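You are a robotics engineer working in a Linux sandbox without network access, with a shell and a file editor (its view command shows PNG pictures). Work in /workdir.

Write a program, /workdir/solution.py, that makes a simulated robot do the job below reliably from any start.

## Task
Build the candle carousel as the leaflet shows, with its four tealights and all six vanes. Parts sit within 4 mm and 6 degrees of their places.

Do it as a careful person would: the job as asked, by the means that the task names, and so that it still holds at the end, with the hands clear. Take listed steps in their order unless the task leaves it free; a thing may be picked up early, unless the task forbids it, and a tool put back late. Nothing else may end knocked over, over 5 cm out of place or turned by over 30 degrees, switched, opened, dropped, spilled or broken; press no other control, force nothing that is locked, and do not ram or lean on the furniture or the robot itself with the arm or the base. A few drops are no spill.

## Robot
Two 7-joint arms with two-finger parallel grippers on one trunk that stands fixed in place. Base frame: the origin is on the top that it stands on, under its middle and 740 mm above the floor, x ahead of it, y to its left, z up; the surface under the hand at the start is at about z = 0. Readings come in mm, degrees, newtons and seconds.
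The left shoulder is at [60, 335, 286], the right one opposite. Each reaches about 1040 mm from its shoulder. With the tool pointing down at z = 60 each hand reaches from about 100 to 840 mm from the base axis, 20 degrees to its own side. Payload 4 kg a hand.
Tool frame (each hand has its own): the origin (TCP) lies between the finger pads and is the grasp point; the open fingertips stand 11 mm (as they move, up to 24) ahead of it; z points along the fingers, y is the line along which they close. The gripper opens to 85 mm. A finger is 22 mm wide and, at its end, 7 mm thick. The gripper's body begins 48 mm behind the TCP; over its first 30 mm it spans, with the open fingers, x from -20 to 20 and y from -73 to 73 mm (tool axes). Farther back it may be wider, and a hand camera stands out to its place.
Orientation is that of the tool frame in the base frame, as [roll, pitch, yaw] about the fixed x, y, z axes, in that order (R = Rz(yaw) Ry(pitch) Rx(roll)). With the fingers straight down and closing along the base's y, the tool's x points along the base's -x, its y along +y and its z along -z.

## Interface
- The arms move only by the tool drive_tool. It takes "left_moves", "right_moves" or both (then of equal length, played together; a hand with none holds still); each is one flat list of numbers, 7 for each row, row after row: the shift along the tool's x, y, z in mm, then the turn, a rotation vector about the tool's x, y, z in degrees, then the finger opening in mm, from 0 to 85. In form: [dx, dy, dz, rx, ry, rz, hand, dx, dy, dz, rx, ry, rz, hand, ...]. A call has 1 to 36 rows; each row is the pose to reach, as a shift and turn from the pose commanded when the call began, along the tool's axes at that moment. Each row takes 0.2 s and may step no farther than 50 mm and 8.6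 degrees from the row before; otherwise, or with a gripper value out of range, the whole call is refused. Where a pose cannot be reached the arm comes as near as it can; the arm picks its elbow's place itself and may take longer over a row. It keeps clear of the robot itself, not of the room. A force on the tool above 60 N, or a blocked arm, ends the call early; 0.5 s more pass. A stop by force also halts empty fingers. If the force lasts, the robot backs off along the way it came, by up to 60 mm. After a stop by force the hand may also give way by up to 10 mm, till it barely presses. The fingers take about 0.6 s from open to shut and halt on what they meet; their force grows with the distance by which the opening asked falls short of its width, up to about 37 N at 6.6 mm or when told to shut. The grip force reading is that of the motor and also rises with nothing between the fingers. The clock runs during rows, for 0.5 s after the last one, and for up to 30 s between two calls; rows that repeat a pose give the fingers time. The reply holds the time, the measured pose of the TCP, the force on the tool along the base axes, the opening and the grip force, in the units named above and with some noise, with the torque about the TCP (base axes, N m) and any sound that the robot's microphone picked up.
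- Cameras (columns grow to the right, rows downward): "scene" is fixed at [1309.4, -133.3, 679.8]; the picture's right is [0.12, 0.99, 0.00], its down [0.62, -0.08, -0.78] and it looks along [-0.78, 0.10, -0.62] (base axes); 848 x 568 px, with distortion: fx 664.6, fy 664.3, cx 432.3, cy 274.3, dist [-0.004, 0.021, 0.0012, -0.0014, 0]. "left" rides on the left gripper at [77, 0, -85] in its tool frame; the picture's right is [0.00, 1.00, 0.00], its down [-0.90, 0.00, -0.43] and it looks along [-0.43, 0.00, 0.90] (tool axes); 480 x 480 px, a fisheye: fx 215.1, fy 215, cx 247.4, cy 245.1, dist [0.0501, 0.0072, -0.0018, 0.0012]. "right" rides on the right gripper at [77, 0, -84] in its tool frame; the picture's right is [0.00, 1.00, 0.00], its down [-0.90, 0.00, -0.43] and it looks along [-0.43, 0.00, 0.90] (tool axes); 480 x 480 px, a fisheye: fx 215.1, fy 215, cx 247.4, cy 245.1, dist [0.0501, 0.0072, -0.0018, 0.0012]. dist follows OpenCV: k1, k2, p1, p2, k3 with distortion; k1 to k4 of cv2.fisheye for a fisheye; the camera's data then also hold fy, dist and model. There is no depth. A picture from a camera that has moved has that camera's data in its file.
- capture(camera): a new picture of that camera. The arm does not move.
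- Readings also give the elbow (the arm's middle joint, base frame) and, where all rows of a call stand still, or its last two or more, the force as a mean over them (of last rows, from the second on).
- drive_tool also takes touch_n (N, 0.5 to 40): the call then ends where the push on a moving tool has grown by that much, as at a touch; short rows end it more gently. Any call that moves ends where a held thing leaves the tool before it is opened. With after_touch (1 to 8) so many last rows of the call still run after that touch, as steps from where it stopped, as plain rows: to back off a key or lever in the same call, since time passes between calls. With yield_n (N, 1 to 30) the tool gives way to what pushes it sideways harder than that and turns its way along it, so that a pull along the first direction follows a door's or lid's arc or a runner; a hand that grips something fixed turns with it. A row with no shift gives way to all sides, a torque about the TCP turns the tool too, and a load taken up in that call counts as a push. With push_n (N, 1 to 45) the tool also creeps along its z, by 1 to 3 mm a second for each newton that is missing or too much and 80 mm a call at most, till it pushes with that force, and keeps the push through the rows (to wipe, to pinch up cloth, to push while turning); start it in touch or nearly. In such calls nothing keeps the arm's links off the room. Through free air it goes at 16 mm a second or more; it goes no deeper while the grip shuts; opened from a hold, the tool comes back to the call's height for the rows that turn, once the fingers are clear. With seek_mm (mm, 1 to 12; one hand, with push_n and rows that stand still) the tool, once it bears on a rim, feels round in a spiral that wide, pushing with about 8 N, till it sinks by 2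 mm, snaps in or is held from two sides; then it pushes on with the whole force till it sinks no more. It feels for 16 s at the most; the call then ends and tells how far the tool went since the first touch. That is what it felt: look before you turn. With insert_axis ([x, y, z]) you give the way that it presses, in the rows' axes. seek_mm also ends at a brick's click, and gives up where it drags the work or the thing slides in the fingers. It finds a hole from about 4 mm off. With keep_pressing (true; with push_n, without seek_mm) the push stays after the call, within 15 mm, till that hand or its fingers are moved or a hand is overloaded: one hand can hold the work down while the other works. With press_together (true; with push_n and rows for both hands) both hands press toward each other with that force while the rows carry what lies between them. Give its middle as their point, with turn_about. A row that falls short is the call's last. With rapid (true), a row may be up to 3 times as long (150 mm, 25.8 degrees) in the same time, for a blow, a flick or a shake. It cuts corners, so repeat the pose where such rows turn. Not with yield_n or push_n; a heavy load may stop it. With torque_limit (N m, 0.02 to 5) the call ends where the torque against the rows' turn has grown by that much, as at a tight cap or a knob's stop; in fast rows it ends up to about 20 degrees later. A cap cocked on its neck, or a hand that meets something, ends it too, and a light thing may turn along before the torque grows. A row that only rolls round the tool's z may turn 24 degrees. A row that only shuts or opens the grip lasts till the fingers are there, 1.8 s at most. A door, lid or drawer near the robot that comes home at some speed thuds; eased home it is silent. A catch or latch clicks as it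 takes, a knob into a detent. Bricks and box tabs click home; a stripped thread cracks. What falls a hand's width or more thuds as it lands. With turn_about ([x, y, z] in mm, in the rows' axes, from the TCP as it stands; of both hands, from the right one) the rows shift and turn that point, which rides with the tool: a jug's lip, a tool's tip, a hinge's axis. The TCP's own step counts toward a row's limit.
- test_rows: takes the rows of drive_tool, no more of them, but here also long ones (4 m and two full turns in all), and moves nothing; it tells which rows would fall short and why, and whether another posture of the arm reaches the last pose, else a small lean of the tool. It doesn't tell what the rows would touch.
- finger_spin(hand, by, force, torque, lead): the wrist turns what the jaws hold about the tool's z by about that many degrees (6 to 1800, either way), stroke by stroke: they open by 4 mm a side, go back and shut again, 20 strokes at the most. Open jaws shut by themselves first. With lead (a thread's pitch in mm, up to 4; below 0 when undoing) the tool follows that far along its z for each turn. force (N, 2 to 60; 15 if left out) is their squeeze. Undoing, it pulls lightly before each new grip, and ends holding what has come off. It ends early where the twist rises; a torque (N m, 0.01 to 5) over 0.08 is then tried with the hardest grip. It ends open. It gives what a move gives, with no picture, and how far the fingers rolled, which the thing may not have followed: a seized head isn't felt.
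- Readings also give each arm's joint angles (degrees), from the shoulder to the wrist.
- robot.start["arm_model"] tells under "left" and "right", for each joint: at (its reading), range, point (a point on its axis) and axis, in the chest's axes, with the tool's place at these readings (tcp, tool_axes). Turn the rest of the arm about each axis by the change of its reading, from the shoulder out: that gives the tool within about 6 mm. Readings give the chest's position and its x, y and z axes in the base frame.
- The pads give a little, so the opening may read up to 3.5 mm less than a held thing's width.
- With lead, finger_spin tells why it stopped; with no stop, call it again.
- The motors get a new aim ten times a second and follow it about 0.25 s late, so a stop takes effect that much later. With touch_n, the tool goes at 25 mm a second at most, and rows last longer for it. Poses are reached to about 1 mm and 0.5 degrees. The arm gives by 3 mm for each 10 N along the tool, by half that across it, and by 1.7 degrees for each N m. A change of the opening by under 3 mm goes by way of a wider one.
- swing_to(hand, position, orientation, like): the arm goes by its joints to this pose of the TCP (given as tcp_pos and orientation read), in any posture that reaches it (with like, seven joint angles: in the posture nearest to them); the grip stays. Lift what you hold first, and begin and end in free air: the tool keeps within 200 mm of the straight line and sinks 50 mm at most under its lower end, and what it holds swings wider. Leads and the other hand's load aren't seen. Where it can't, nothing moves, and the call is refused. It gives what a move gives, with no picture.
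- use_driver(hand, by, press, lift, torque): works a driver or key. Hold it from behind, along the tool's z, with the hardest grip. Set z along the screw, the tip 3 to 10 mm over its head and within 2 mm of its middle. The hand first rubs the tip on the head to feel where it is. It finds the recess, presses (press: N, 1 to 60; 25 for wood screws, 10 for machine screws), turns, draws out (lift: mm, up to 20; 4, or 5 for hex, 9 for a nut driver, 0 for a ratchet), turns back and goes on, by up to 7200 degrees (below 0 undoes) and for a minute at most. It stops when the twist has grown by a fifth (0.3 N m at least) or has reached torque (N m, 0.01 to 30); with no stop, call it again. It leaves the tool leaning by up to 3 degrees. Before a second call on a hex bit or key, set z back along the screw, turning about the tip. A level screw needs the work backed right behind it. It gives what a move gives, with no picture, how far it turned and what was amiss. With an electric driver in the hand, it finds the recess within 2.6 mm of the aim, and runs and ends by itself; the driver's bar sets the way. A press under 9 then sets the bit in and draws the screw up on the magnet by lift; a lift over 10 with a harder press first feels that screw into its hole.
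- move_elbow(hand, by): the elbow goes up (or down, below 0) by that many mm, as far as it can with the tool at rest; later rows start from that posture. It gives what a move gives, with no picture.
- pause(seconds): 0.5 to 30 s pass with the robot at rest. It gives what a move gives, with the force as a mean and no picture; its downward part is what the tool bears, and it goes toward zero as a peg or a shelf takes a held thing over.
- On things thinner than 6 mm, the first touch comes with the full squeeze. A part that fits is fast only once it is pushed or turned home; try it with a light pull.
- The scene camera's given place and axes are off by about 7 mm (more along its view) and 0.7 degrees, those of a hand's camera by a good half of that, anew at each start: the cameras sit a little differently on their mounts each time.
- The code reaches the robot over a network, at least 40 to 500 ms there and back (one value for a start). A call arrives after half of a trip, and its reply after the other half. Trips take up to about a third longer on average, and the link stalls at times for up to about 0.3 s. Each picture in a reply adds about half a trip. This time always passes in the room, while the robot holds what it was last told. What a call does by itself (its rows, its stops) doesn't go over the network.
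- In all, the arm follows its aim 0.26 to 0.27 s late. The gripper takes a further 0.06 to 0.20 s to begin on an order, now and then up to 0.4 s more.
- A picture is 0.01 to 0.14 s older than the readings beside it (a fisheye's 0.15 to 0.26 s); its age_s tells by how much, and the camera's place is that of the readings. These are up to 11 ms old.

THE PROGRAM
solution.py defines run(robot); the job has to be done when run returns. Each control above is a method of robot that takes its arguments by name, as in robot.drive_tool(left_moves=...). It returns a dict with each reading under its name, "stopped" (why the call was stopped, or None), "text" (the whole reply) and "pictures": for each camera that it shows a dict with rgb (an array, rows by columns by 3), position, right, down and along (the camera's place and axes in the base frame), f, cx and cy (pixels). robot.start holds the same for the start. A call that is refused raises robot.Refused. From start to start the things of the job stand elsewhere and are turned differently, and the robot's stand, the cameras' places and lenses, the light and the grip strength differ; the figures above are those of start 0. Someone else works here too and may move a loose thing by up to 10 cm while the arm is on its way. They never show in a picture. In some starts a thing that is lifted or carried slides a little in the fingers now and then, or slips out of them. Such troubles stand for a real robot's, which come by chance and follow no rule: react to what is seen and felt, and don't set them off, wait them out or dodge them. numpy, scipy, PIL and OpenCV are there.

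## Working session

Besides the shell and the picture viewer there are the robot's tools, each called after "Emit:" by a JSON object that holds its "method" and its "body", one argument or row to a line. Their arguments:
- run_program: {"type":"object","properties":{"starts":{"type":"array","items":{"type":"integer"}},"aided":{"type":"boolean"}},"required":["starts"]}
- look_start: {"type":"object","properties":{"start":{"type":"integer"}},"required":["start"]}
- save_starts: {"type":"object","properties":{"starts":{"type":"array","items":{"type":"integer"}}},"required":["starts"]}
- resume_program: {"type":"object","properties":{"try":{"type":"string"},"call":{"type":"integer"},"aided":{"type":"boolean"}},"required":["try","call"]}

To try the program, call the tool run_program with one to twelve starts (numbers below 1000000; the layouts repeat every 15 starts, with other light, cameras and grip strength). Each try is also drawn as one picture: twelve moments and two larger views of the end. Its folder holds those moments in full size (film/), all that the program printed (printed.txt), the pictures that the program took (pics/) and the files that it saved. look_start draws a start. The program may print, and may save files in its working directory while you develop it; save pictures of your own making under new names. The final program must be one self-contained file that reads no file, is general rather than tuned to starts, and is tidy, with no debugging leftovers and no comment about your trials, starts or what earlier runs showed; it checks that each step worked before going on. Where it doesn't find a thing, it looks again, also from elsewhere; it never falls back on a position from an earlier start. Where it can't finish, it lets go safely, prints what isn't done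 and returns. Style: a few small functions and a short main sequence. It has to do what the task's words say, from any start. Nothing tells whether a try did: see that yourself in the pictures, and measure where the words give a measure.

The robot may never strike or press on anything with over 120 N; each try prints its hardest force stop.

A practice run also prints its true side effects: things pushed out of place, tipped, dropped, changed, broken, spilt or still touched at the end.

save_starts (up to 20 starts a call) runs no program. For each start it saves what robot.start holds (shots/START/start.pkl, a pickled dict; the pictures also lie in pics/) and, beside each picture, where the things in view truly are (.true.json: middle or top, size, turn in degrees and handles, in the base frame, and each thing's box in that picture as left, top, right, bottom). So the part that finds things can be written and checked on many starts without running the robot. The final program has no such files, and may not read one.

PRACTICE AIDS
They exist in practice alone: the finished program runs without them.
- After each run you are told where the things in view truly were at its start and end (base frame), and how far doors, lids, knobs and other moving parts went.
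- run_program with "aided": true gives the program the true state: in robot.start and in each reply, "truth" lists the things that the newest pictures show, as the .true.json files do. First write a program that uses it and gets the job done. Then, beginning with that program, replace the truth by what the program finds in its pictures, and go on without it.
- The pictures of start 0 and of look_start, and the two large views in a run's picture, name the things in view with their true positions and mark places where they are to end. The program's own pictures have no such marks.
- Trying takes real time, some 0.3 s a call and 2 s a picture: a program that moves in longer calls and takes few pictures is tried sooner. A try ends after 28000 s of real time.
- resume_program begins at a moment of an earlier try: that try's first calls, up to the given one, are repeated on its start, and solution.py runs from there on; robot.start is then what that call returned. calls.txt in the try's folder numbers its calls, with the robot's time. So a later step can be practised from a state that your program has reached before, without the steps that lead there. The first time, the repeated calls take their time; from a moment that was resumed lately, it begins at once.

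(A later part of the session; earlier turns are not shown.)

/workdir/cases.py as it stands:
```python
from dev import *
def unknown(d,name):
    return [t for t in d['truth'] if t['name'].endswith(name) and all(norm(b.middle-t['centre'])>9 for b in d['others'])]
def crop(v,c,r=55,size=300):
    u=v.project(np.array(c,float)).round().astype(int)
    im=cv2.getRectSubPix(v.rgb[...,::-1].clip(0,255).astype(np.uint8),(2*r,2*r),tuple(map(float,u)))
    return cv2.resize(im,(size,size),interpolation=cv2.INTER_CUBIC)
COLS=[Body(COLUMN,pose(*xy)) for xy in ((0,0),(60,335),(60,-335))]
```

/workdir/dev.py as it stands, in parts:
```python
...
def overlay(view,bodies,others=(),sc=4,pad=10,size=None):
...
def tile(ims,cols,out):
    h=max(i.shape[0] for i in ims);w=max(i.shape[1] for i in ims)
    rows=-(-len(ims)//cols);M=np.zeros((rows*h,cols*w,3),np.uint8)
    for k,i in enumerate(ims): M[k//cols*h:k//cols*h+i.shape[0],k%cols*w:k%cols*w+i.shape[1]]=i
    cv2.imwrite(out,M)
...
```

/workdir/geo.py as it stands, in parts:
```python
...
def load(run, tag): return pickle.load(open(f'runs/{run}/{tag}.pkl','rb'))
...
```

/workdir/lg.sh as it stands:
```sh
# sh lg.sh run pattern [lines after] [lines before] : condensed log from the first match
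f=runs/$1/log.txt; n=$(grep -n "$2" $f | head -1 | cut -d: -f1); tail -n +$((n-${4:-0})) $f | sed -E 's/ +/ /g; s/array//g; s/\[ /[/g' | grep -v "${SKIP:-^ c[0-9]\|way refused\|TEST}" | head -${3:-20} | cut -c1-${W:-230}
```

```bash
cd /workdir && tail -3 mem.txt; for r in 108 114 103 111 109; do echo "== $r"; W=170 sh lg.sh 018_start$r '## inspect' 13 | grep -v "inspect\|vane" | sed 's/ was .*//'; done; W=260 SKIP='way refused' sh lg.sh 018_start116 'slipped out' 9 9
```

```text
bash: line 17: setsid: command not found
== 108
## released [n58] | tealight (502.7 -63.4 20.3 | 56.9 -1.7 1.6) s0.79 TRUE d[-0.8 -0.3 -0.3] y-163 t0
## released [n59] | tealight (447.0 74.3 19.9 | 56.9 3.2 -3.4) s0.86 TRUE d[-0.9 2.1 0.2] y-163 t0
## released [n60] | tealight (538.4 46.4 20.1 | 176.8 0.3 -0.4) s0.88 TRUE d[-0.3 -0.4 -0.1] y-43 t0
## released [n61] | tealight (410.9 -34.4 19.7 | 176.9 3.9 2.0) s0.88 TRUE d[-2.4 0.1 0.3] y-43 t0
== 114
## released [n58] | tealight (506.4 -38.6 20.9 | -122.2 0.7 -0.1) s0.90 TRUE d[-0.4 0.6 -0.9] y17 t0
## released [n59] | tealight (449.5 100.2 20.6 | -122.6 0.5 0.5) s0.93 TRUE d[-2.4 0.8 -0.6] y17 t0
## released [n60] | tealight (541.8 70.6 20.9 | -2.6 -0.7 -0.0) s0.89 TRUE d[-0.7 1.4 -0.8] y138 t0
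## released [n61] | tealight (415.0 -9.4 20.3 | -17.5 0.7 0.8) s0.93 TRUE d[-2. -0.5 -0.3] y122 t0
== 103
## released [n58] | tealight (454.8 -1.2 20.3 | 45.2 0.3 3.3) s0.79 TRUE d[-1.2 -0.5 -0.2] y-163 t0
## released [n59] | tealight (521.6 -70.9 19.3 | -149.8 -3.7 -0.2) s0.77 TRUE d[0.9 -0.4 0.8] y1 t0
## released [n60] | tealight (534.4 81.5 18.9 | -29.7 7.5 0.2) s0.84 TRUE d[0.7 0. 1.3] y121 t0
a tealight does not sit right
## released [n61] | tealight (605.1 12.7 20.1 | -149.6 2.9 -2.5) s0.82 TRUE d[1.1 -0.2 0. ] y5 t0
## plan tealight right True cost 862 ((0, 0, 12), ([-10., 6., 31., -30., -30., 0.]), ([532., 89., 51., -58., -23., -4.]))
== 111
## released [n62] | tealight (461.3 17.4 19.8 | 62.2 -2.3 -1.8) s0.93 TRUE d[-1.9 -1.3 0.3] y-166 t0
## released [n63] | tealight (538.9 100.4 19.4 | 62.2 1.4 -0.4) s0.94 TRUE d[-1. -0.6 0.7] y-166 t0
## released [n64] | tealight (530.8 -48.3 22.6 | 17.1 0.9 0.9) s0.90 TRUE d[-2. -2.6 -2.6] y160 t0
## released [n65] | tealight (610.4 36.9 20.4 | -132.9 1.3 -2.7) s0.90 TRUE d[-1.6 -1.5 -0.4] y-1 t0
== 109
## released [n60] | tealight (517.8 -101.0 20.4 | 46.1 2.3 0.3) s0.95 TRUE d[-0.1 0.8 -0.4] y175 t0
## released [n61] | tealight (489.6 47.4 20.1 | -134.0 -0.9 -0.1) s0.89 TRUE d[-0.7 0.6 -0. ] y-5 t0
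## released [n62] | tealight (574.2 2.1 21.2 | 31.2 -0.8 0.4) s0.94 TRUE d[-0.1 -0. -1.2] y161 t0
## released [n63] | tealight (434.0 -52.3 18.9 | -133.8 8.0 -1.0) s0.87 TRUE d[-1.4 -0.8 1.2] y-5 t0
a tealight does not sit right
## plan tealight right True cost 240 ((0, 0, 12), ([10., 6., 31., -150., -30., 0.]), ([429., -67., 49., 78., -37., -4.]))
 c337 t585/984 l n20 d[-8.5 137.5 -19.7] p[520.8 119.4 272.2] o[143.8 -14.2 -1. ] F[0.8 0.5 0.1] w85.1 j21,40,-10,57,9,97,5 e610 
 c338 t589/987 l n20 d[0. 0. 0.] p[521.2 120.2 271.8] o[-95.3 -24.1 -0.5] F[-1.3 0. 0.2] w85.1 j15,26,8,83,-29,71,-82 e660 
## pre-grasp [n40] | vane (804.0 -168.1 12.0 | -53.7 3.2 -0.3) s0.80 TRUE d[2.3 -2.4 0.3] y-53 t4 was (803.6 -169.3 11.8 | -53.5 3.0 -0.2)
 c340 t591/990 r n3 d[0.3 1.1 11.5] p[796.3 -158.2 75.4] o[-53.4 -27.1 0.1] F[-0.3 0.9 -0.4] w17.5 j22,73,-3,27,30,74,96 e410 touch_n=4 
 c341 t593/992 r n7 d[-0. -0. 28.] p[804.4 -169.1 51.7] o[-53.5 -26.9 0.3] F[0. -0.3 0.9] w17.5 j21,75,-3,26,30,73,96 e393 touch_n=4 
 c342 t594/993 r n1 d[0. 0. 0.] p[804.4 -169. 51.7] o[-53.5 -26.9 0.3] F[-0.3 -0.2 0.4] w7.0 j21,75,-3,26,30,73,96 e393 
 c343 t596/995 r n6 d[-13.5 -0.1 -26.8] p[804.4 -169.1 81.5] o[-53.5 -26.9 0.3] F[0.9 0.1 1. ] w6.7 j21,73,-3,25,30,76,97 e407 
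 c345 t602/1003 r n20 d[102.3 -322.5 -153.3] p[450.1 -230.4 171.5] o[-159.9 -16.7 0.8] F[0.7 0.3 -0.3] w6.7 j19,32,6,90,0,73,6 e636 
 c346 t606/1008 r n20 d[80.5 -195.5 -133.4] p[446. -97.3 246.9] o[150.5 -29.7 0.3] F[0.2 0.1 -0.2] w0.0 j23,36,11,74,-25,93,-38 e622 row 15: the held thing left the tool; the commanded pose is now the measured one {'heard': 'thud'}
```

```bash
cd /workdir && for r in 108 114 103 111 109 116; do echo "== $r"; grep -v "^  \|^##" runs/018_start$r/log.txt | uniq -c | head -12 | cut -c1-100; grep "^## short" runs/018_start$r/log.txt | awk '{printf "%s ",$3}'; echo; done
```

```text
== 108
2.6, -0.1, 1.0, 0.7, 0.8, -1.2, 15.6, 1.5, -1.5, -3.9, -0.4, 0.7, 0.3, 10.2, 10.6, 11.4, 0.9, -0.5, -0.3, -0.5, -0.3, 
== 114
0.7, 1.0, 3.5, 1.1, 0.5, -0.2, 0.0, -2.0, -2.9, -0.5, -0.1, -0.1, 10.5, 10.3, 10.3, -0.9, -0.2, -0.8, 0.9, 1.7, 
== 103
      1 a tealight does not sit right
     12 the left hand met something on its way down
      1 a tealight could not be fitted
      1 Not done: 1 x tealight not fitted
3.6, 4.0, 1.3, 2.9, 3.8, 0.4, 1.3, 1.5, -0.6, -1.1, 1.4, -3.0, -0.8, 0.1, 1.6, -0.3, 12.3, 0.2, 11.6, -0.2, 0.8, 10.4, -1.2, 
== 111
      1 the tealight is not where it was
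3.8, 3.1, 3.8, 0.4, 1.0, 0.9, 0.6, -0.4, 1.4, -1.6, -3.6, -0.3, 0.5, 0.6, 11.0, -1.1, 0.2, 0.6, -0.2, 10.7, 10.7, 10.8, -1.1, 
== 109
      2 the hub slipped out of the fingers
      1 a tealight does not sit right
      3 the fingers missed the tealight
      6 the right hand finds no way
      1 the right hand was held up on its way
      1 a tealight is not to be found
      1 the left hand finds no way
      1 the right hand was held up on its way
      3 the right hand finds no way
      1 the right hand was held up on its way
      1 a tealight is not to be found
      1 the left hand finds no way
0.7, 2.6, 2.6, 0.1, 1.2, 0.3, -1.2, -1.9, -2.7, -3.4, -0.3, 0.3, 0.1, -1.0, -0.5, 1.4, 0.1, -0.2, 
== 116
      1 second look
      1 the vane slipped out of the fingers
     11 the vane lies where the hands cannot take it
      1 a vane could not be fitted
      1 Not done: 6 x vane not fitted
0.6, 0.9, 0.8, 1.1, 0.2, -0.5, -1.4, -3.0, 1.1, -0.1, 
```

```bash
cd /workdir && W=330 sh lg.sh 018_start116 'slipped out' 9 0;  W=200 sh lg.sh 018_start116 'second look' 4 1; W=260 SKIP='way refused' sh lg.sh 018_start109 'hub slipped out' 3 4; W=200 sh lg.sh 018_start109 'hub slipped out' 22 0 | grep -v found; python3 -c "
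from cases import *
fs=sorted(glob.glob('runs/018_start116/n*.pkl'));d=load('018_start116',int(fs[-1][-7:-4]))
b=d['bodies'][0]
tile([crop(v,b.middle,110,500) for v in d['views']]+[overlay(v,[b],d['others'],size=480,pad=30) for v in d['views']],3,'v/a.png')"
```

```text
the vane slipped out of the fingers
## found | vane (516.5 -39.7 16.9 | 175.3 -3.9 -54.8) s0.86 | vane (515.6 -68.8 37.7 | 175.3 -3.4 126.2) s0.86 | vane (515.7 -68.7 37.7 | 175.5 -3.6 126.6) s0.85 | vane (515.3 -69.4 38.0 | 174.4 -0.8 124.4) s0.84
## locate [n41] | vane (516.5 -39.7 16.9 | 175.3 -3.9 -54.8) s0.86 TRUE d[0.5 -7. 2.9] y174 t132 | vane (412.4 -0.5 31.0 | -20.9 -2.0 82.1) s0.55 TRUE d[20. -24.8 -4.3] y174 t132 UNKNOWN vane[471. -53. 30.] y174 t132
## found | vane (517.5 -67.5 33.4 | 175.1 -8.4 132.5) s0.83 | vane (515.7 -66.0 39.6 | 172.7 -0.8 147.5) s0.81 | vane (513.1 -66.4 46.3 | 172.6 4.7 144.8) s0.81 | vane (514.1 -66.0 43.9 | 172.2 2.9 148.0) s0.80
## locate [n42] | vane (517.5 -67.5 33.4 | 175.1 -8.4 132.5) s0.83 TRUE d[-0.8 1.5 -1.9] y174 t132 UNKNOWN 
## seek cpu 102
## plan vane right True cost inf None
## plan vane left True cost inf None
## plan vane right False cost 1000 ((62, 0, 18), ([64., 12., 12., 171., 4., 115.]), ([456., -45., 43., -2., -1., -17.]))
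## released [n12] | tealight (483.0 -89.0 19.1 | -163.2 -5.5 0.6) s0.81 TRUE d[2.3 -0.3 1. ] y-37 t0 was (484.4 -88.8 20.7 | -163.2 0.2 0.1)
second look
## inspect [n13] | base (507.8 -16.8 0.2 | 121.3 0.0 -0.0) s0.97 TRUE d[1.2 -0.2 -0.2] y122 t0
## released [n14] | tealight (483.9 -88.8 20.2 | -163.5 0.0 -0.2) s0.89 TRUE d[2.1 -0.2 -0.2] y-37 t0 was (483.8 -88.6 20.7 | -163.5 0.2 0.1)
 c310 t510/897 l n4 d[0. -0.5 12. ] p[338.5 253.2 90.6] o[171.8 0. -0.3] F[0.1 0. 0.3] w78.5 j45,23,38,133,-27,30,22 e672 touch_n=4 
 c311 t514/899 l n15 d[0. -0. 58.] p[338. 254.4 32.7] o[171.8 0. -0.3] F[0.2 -0.5 0.2] w78.5 j32,31,23,136,-40,18,34 e640 touch_n=4 
 c312 t515/901 l n1 d[0. -0. 0.] p[338.1 253.6 32.9] o[171.8 0. -0.3] F[0.2 0.3 -0.3] w59.8 j32,31,23,136,-40,18,34 e642 
the hub slipped out of the fingers
the hub slipped out of the fingers
 ELBOW {'hand': 'right', 'by': 400} [251.0, -119.8, 599.0]
## locate [n36] | hub (685.0 -27.1 1.0 | 58.7 -0.4 -0.2) s0.95 TRUE d[0.2 0.2 -1. ] y59 t0 UNKNOWN hub[685. -27. 23.] y59 t0
## locate [n37] | hub (684.8 -27.3 2.7 | 58.7 -0.1 -0.5) s0.95 TRUE d[0.4 0.2 -2.7] y59 t0 UNKNOWN 
## seek cpu 46
## plan hub left True cost 7 ((0, 0, 12), ([1., 1., 25., -150., -5., 0.]), ([685., -26., 27., -91., -5., 0.]))
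## pre-grasp [n38] | hub (686.1 -25.2 2.5 | 58.8 -0.1 -0.6) s0.74 TRUE d[-0.9 -1.9 -2.5] y59 t0 was (684.8 -27.3 2.7 | 58.7 -0.1 -0.5)
## sight [n39] | hub (507.3 -25.7 222.0 | 150.5 0.1 -0.1) s0.88 TRUE d[-0.2 -0.2 0. ] y151 t0 | base (504.7 -25.5 0.1 | 151.4 0.0 0.0) s0.84 TRUE d[-1.7 -0.5 -0.1] y152 t0 | spindle (504.7 -25.6 22.1 
## short 0.3, off [0.1 0.2 0.3]
## pressed short 0.1
## released [n40] | hub (504.2 -25.8 171.8 | 150.3 0.3 0.1) s0.83 TRUE d[-1.2 -0.3 0.2] y151 t0 was (505.3 -25.6 172.1 | 150.4 0.8 -0.1)
## CHECKPOINT call 383: tealight tealight tealight tealight post post spindle bridge hub
## plan vane right True cost 95 ((11, 0, 19), ([3., -0., 40., 0., -20., 0.]), ([792., -167., 51., -51., -17., -0.]))
## pre-grasp [n41] | vane (788.3 -161.8 12.4 | -50.6 3.3 0.0) s0.78 TRUE d[1. -1.2 0. ] y-51 t4 was (788.2 -162.7 11.8 | -50.6 3.0 -0.0)
## sight [n42] | vane (487.2 -14.5 200.4 | 150.2 2.0 0.3) s0.78 TRUE d[-0.9 0.4 2.9] y150 t1 | base (503.9 -26.4 0.1 | 151.6 0.0 0.0) s0.86 TRUE d[-0.9 0.4 -0.1] y152 t0 | hub (503.5 -26.2 171.6 | 150
## short 0.1, off [0.5 0. 0.1]
## pressed short 0.1
## released [n43] | vane (486.1 -17.7 179.2 | 149.3 4.9 2.5) s0.84 TRUE d[-1.1 1.3 1.5] y150 t6 was (486.2 -16.0 179.6 | 150.2 0.3 -0.1)
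## CHECKPOINT call 416: tealight tealight tealight tealight post post spindle bridge hub vane
```

View /workdir/v/a.png

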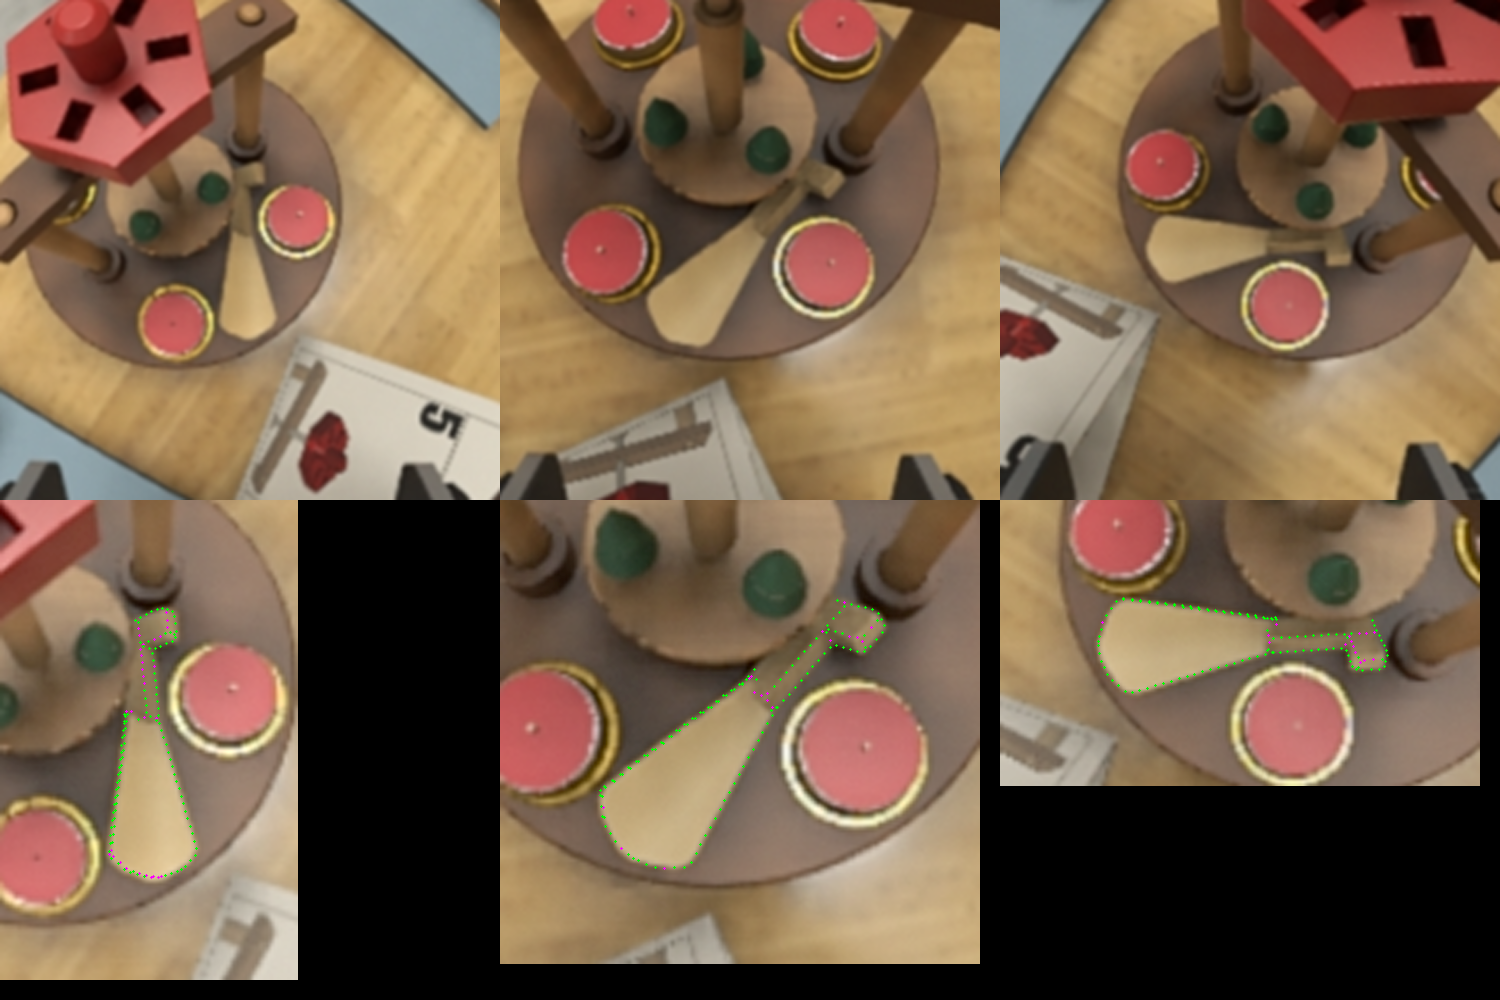

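```bash
cd /workdir && W=250 SKIP='way refused' sh lg.sh 018_start109 'hub slipped out' 4 3; echo; W=250 SKIP='way refused' sh lg.sh 018_start109 'finds no way' 7 6;  echo; grep TEST runs/018_start109/log.txt | sed -E 's/[0-9.-]+/N/g' | cut -c60-200 | sort | uniq -c | sort -rn | head -5; W=250 SKIP='way refused\|TEST' sh lg.sh 018_start109 'held up' 4 3; echo;  W=250 SKIP='way refused\|TEST' sh lg.sh 018_start103 'does not sit' 22 0 | grep -v "released\|ELBOW"
```

```text
 c311 t514/899 l n15 d[0. -0. 58.] p[338. 254.4 32.7] o[171.8 0. -0.3] F[0.2 -0.5 0.2] w78.5 j32,31,23,136,-40,18,34 e640 touch_n=4 
 c312 t515/901 l n1 d[0. -0. 0.] p[338.1 253.6 32.9] o[171.8 0. -0.3] F[0.2 0.3 -0.3] w59.8 j32,31,23,136,-40,18,34 e642 
 c313 t517/903 l n6 d[-0.1 -0.1 -30. ] p[338.3 253.6 63.7] o[171.8 0. -0.3] F[-0.2 -0.9 -0.1] w55.5 j40,27,33,135,-34,25,29 e656 
the hub slipped out of the fingers

 TEST right hand would fall short: row 20 (row 20: joint 4 at its end (1 is at the shoulder); short by 16.0 mm and 0.0 degrees; another posture of the arm reaches the last pose)
 TEST right hand would fall short: row 20 (row 20: joint 4 at its end (1 is at the shoulder); short by 16.0 mm and 0.0 degrees; another posture of the arm reaches the last pose)
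 TEST right hand would fall short: row 20 (row 20: joint 4 at its end (1 is at the shoulder); short by 12.0 mm and 3.0 degrees; another posture of the arm reaches the last pose)
the right hand finds no way
## plan tealight right True cost 216 ((0, 0, 12), ([6., -10., 31., 120., -30., 0.]), ([686., -43., 31., 121., -29., -3.]))
## plan tealight left True cost 199 ((0, 0, 12), ([3., 11., 31., -105., -30., 0.]), ([684., -22., 31., -106., -29., 3.]))
## plan tealight right False cost 35 ((0, 0, 12), ([2., -2., 26., 135., -10., 0.]), ([683., -35., 25., 135., -8., -2.]))

    116 t its end (N is at the shoulder); short by N mm and N degrees; another posture of the arm reaches the last pose)
     32  its end (N is at the shoulder); short by N mm and N degrees; another posture of the arm reaches the last pose)
     10  at its end (N is at the shoulder); short by N mm and N degrees; another posture of the arm reaches the last pose)
      6 t N at its end (N is at the shoulder); short by N mm and N degrees; another posture of the arm reaches the last pose)
the right hand finds no way
 c811 t1514/2308 r n16 d[43.5 -37.2 -163.5] p[682.2 -25.8 226.1] o[-0.2 -0.4 -0.1] F[-0.2 -0.2 0.6] w85.2 j25,69,-26,2,26,108,153 e434 
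the right hand was held up on its way
## seek cpu 13

a tealight does not sit right
## plan tealight right True cost 862 ((0, 0, 12), ([-10., 6., 31., -30., -30., 0.]), ([532., 89., 51., -58., -23., -4.]))
## plan tealight left True cost 452 ((0, 0, 12), ([3., 11., 31., -105., -30., 0.]), ([546., 87., 50., -130., -31., -9.]))
## plan tealight right False cost 443 ((0, 0, 4), ([-15., 4., 23., -15., -40., 0.]), ([526., 91., 44., -43., -33., -2.]))
## plan tealight left False cost 87 ((0, 0, 12), ([-8., 14., 25., -60., -50., -0.]), ([537., 96., 45., -83., -46., -9.]))
 c496 t796/1293 l n12 d[67.6 -79.4 21.2] p[492.5 78.6 259.7] o[-124.1 -14.5 -4.6] F[-1.4 -0.5 0.1] w54.4 j45,37,45,72,-36,91,-57 e613 
 c497 t799/1295 l n12 d[95.9 -5.6 -14.5] p[544. 161.1 250.8] o[-82.7 -45.6 -9. ] F[-0.4 0.6 0.4] w54.4 j19,39,42,88,-65,93,-55 e608 
 c498 t805/1300 l n15 d[103.4 16.1 99.6] p[543.9 162.2 106.9] o[-82.7 -45.6 -9.1] F[0.5 -0.2 -0.1] w54.4 j16,52,37,94,-72,84,-40 e537 touch_n=5 
## pre-grasp [n68] | tealight (533.2 80.4 18.9 | -29.7 7.5 0.2) s0.51 TRUE d[2. 1.1 1.2] y121 t0 was (534.4 81.5 18.9 | -29.7 7.5 0.2)
 c500 t807/1303 l n4 d[-0.6 -1.3 12.8] p[542.1 151.8 97.9] o[-82.8 -45.6 -9. ] F[-0.8 -0.4 0.3] w54.4 j17,53,37,95,-73,83,-39 e532 touch_n=4 
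 c501 t811/1306 l n20 d[0. 0. 78.] p[537.1 95.5 44.9] o[-82.8 -45.6 -9. ] F[-0.4 0.1 -0.7] w54.4 j22,58,34,96,-80,77,-37 e504 touch_n=4 
 c502 t812/1309 l n1 d[-0.3 -0.5 0.2] p[536.5 95. 44.9] o[-82.8 -45.5 -8.9] F[0.3 0.3 -0.2] w54.4 j22,58,34,97,-80,77,-37 e502 touch_n=4 
 c503 t818/1320 l n1 d[0. 0. 0.] p[538.7 96.1 46.7] o[-83.3 -45.7 -8.2] F[3.6 1.6 2.7] w39.9 j22,58,34,97,-80,77,-37 e501 
 c504 t819/1322 l n5 d[-21.5 -3.3 -20.7] p[536.4 95.1 74.7] o[-83. -45.6 -8.6] F[-0.1 -0.2 0.5] w38.1 j22,54,34,97,-78,78,-40 e525 
 c505 t823/1326 l n10 d[0.3 0.5 -90.2] p[543.6 160.7 137. ] o[-83. -45.6 -8.6] F[0.1 1.1 0.3] w38.1 j16,49,38,94,-70,85,-42 e560 touch_n=5 
```

```bash
cd /workdir && W=150 SKIP='way refused\|ELBOW' sh lg.sh 018_start109 'hub slipped out' 8 0; echo ...; W=215 SKIP='way refused\|TEST\|ELBOW\|released\|found' sh lg.sh 018_start109 'does not sit' 50 0 | sed -E 's/ t[0-9]+\/[0-9]+//; s/ d\[[^]]*\]//'
```

```text
the hub slipped out of the fingers
 c315 t521/909 r n14 d[10.5 169.2 -51.8] p[500.6 -286.1 328.8] o[-144.2 0.2 0.2] F[1. 0.3 1. ] w85.3 j30,19,36,81,-11,82,41 e683 
 c316 t525/912 r n13 d[-3.5 0.9 -0.9] p[498.8 -288.7 329.5] o[-70.5 -0.1 0. ] F[-0.2 0.1 0.2] w85.3 j20,18,22,81,-6,81,110 e683 
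 c318 t531/921 l n17 d[381.4 228.6 -34.5] p[683.8 -25.5 95.5] o[150.4 0. -0.3] F[0.6 -0.2 0.1] w16.0 j33,73,29,17,-27,91,4 e405 
the hub slipped out of the fingers
 c320 t534/925 l n14 d[0.2 -0.5 39. ] p[684.4 -25.6 57.8] o[90. 4.9 -0.2] F[0.5 0.7 0.2] w16.0 j31,70,16,31,-20,77,68 e425 
 c321 t536/926 l n11 d[-2.6 0. 29.9] p[684.5 -25.3 56. ] o[90. 4.9 -0.2] F[1.2 -0.2 -0.7] w16.0 j31,70,16,31,-20,77,68 e423 touch_n=2.5 row 3: TOUCH 
 c322 t537/927 l n1 d[-0. 0. 0.] p[684.6 -25.4 56.2] o[90. 4.9 -0.2] F[0.5 -0.9 0.2] w33.6 j31,70,16,31,-20,77,68 e422 
...
a tealight does not sit right
## plan tealight right True cost 240 ((0, 0, 12), ([10., 6., 31., -150., -30., 0.]), ([429., -67., 49., 78., -37., -4.]))
## plan tealight left True cost 416 ((0, 0, 12), ([3., -11., 31., 105., -30., 0.]), ([422., -50., 50., -33., -31., 9.]))
## plan tealight right False cost 75 ((0, 0, 12), ([8., 8., 27., -135., -35., 0.]), ([432., -66., 45., 95., -41., -7.]))
## plan tealight left False cost 175 ((0, 0, 12), ([5., -17., 27., -75., 50., -0.]), ([416., -47., 45., 142., 50., -13.]))
 c570 l n20 p[498.9 289.2 329.6] o[70.4 -0.2 -0.4] F[0.2 -0.3 -0.1] w85.3 j-4,18,-14,80,4,81,100 e687 
 c572 r n18 p[458. -224.2 252. ] o[-176.5 -22.5 -3.1] F[-0.3 0.1 -1.3] w54.0 j10,32,1,76,-6,93,-6 e640 
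 c573 r n17 p[423.7 -171. 250.9] o[95.6 -40.7 -6.9] F[-0.5 -0.8 0.3] w54.0 j2,15,12,116,-50,64,-48 e689 
 c574 r n9 p[423.2 -171.3 164.9] o[95.1 -40.8 -6.7] F[0.3 1. 0.1] w54.0 j0,25,9,122,-60,55,-31 e663 touch_n=5 
## pre-grasp [n70] | tealight (434.3 -50.9 18.7 | -133.8 7.9 -1.0) s0.76 TRUE y-5 t0 was (434.0 -52.3 18.9 | -133.8 8.0 -1.0)
 c576 r n4 p[423.5 -161.8 155.5] o[95.1 -40.8 -6.7] F[-0.7 0.4 -0.1] w54.0 j0,26,8,123,-62,53,-30 e659 touch_n=4 
 c577 r n19 p[428. -112.3 97.6] o[95.1 -40.8 -6.6] F[-0.5 -0.3 0.1] w54.0 j5,35,4,125,-76,45,-20 e627 touch_n=4 
 c578 r n18 p[432.1 -65. 44.3] o[95.1 -40.8 -6.7] F[0. -0.9 0.4] w54.0 j10,44,0,123,-91,40,-10 e583 touch_n=4 
 c579 r n1 p[430.8 -65.7 45.1] o[95.1 -40.7 -6.9] F[-4.9 -3.8 3.3] w44.3 j10,44,0,124,-91,40,-9 e585 
 c580 r n1 p[430.5 -65.3 45. ] o[95. -40.8 -6.8] F[0. 0.5 -0.1] w54.4 j10,44,0,124,-92,40,-9 e585 
 c581 r n16 p[423.2 -169.9 165. ] o[95.1 -40.7 -6.5] F[0.7 0.2 -0.6] w54.4 j0,25,10,122,-60,55,-32 e664 
the fingers missed the tealight
 c583 r n11 p[382.5 -103.5 255.8] o[133.4 -10.5 -3.3] F[1.1 -0.1 -0.1] w85.4 j29,14,3,101,-13,65,-67 e693 
 c584 r n11 p[341.7 -37.1 247.4] o[171.8 20.1 0.3] F[0.4 -0.3 0.2] w85.4 j56,11,-4,108,24,54,-82 e695 
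 c587 r n8 p[363.1 -103.5 237.6] o[-143.3 19.6 0.3] F[-0.2 -0.7 0. ] w85.4 j24,2,-12,122,1,36,-1 e706 
 c588 r n3 p[363.1 -103.2 208.5] o[-143.3 19.6 0.3] F[0. 0.9 -0.6] w85.4 j19,5,-19,125,5,29,-5 e704 touch_n=5 
 c591 r n9 p[420.2 -143.3 247.6] o[-98.7 19.7 0.3] F[0.4 -0.4 -0.4] w85.4 j-15,14,-35,108,-11,51,69 e694 
## locate [n71] | tealight (432.2 -53.3 37.2 | 179.7 1.0 179.3) s0.55 TRUE y-5 t0 | tealight (301.2 -130.4 14.0 | -97.4 69.1 31.7) s0.50 TRUE d[136.7 82.1 11.6] y-5 t0 UNKNOWN tealight[433. -54. 28.
 c594 r n14 p[344.4 -39. 237.2] o[171.7 20.3 0.1] F[-0.2 -0.6 0.2] w85.4 j63,12,4,110,23,51,-80 e697 
 c595 r n2 p[344.5 -39.2 218.4] o[171.7 20.3 0.2] F[-0.2 0.1 -0.1] w85.4 j63,13,4,112,24,48,-82 e693 touch_n=5 
 c598 r n9 p[365.8 -102. 238. ] o[-143.7 20. 0.3] F[0.2 0.1 -0.2] w85.4 j29,2,-7,122,1,35,-2 e706 
 c599 r n6 p[365.3 -102.3 178.3] o[-143.2 19.9 0.4] F[-0.1 0. 0.1] w85.4 j30,9,-7,128,4,22,-4 e704 touch_n=5 
 c602 r n10 p[418.1 -146.8 257.8] o[-98.3 19.6 0.3] F[-0.6 0.4 -0.2] w85.4 j-9,12,-26,107,-15,53,73 e698 
## locate [n72] UNKNOWN 
 c605 r n8 p[488.9 -128.7 258.2] o[-53.5 19.9 0. ] F[-0.3 0.1 -0.4] w85.4 j-5,33,-32,78,-2,77,103 e637 
## locate [n73] | tealight (434.7 -54.6 18.9 | 0.0 -5.8 -0.3) s0.61 TRUE y-5 t0 UNKNOWN 
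## seek cpu 38
## plan tealight right True cost 377 ((0, 0, 12), ([-11., 3., 31., -15., -30., -0.]), ([421., -52., 49., -16., -36., 2.]))
## plan tealight left True cost 352 ((0, 0, 12), ([-11., 3., 31., -15., -30., -0.]), ([421., -52., 49., -16., -36., 2.]))
## plan tealight right False cost 91 ((0, 0, 12), ([-11., 3., 25., -15., -40., 0.]), ([422., -52., 43., -16., -46., 2.]))
## plan tealight left False cost 68 ((0, 0, 12), ([-11., 3., 25., -15., -40., 0.]), ([422., -52., 43., -16., -46., 2.]))
 c608 r n17 p[352.1 -33.5 245.5] o[-16.3 -46. 1.7] F[-0.6 0.1 -0.2] w54.4 j54,22,-30,115,61,70,45 e675 
 c609 r n14 p[352.3 -34.6 111.4] o[-16.3 -46. 1.7] F[-0.4 -0.6 0.4] w54.4 j59,39,-24,122,77,64,19 e610 touch_n=5 
## pre-grasp [n74] | tealight (437.8 -54.9 18.7 | 0.0 -6.0 -0.3) s0.71 TRUE y-5 t0 was (434.7 -54.6 18.9 | 0.0 -5.8 -0.3)
 c611 r n4 p[362.7 -36.4 103. ] o[-16.3 -45.9 1.7] F[0.3 0.1 -1.4] w54.4 j58,41,-23,123,79,63,18 e608 touch_n=4 
 c612 r n12 p[395.7 -44.8 71.3] o[-16.3 -46. 1.7] F[-0.7 -0.1 0.1] w54.4 j55,45,-20,123,87,60,15 e584 touch_n=4 
 c613 r n11 p[424.7 -51.7 42. ] o[-16.3 -45.9 1.6] F[-1.5 0. 0.9] w54.4 j53,50,-17,122,93,57,12 e557 touch_n=4 
 c614 r n1 p[424.5 -52.1 43.7] o[-16.3 -45.9 1.4] F[-2.9 -0.2 3.2] w45.7 j53,49,-17,121,93,58,12 e560 
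 c615 r n1 p[424.5 -52.2 43.6] o[-16.4 -45.9 1.5] F[-0.1 -0.2 0.4] w54.7 j53,49,-17,121,93,58,12 e560 
 c616 r n11 p[355. -34.4 111.2] o[-16.3 -45.9 1.5] F[-0.1 -0.4 0.5] w54.7 j59,39,-24,122,77,63,20 e609 
the fingers missed the tealight
 c618 r n18 p[401.5 -13.9 256.4] o[-82.9 4.3 0.2] F[-0.3 0.5 0.4] w85.3 j22,24,-26,88,8,67,47 e670 
 c619 r n18 p[344.2 -39.7 247.9] o[170.8 20. 0.1] F[0.5 0.3 0. ] w85.3 j57,11,-2,108,23,54,-82 e697 
 c622 r n8 p[365.7 -106.1 238.4] o[-144. 19.9 0.2] F[-0.9 0.1 -0.5] w85.3 j25,2,-11,122,1,35,-1 e705 
 c623 r n3 p[365.5 -105.8 208.5] o[-144. 19.8 0.2] F[0.7 0.5 -0.3] w85.3 j25,5,-11,125,3,29,-3 e705 touch_n=5 
```

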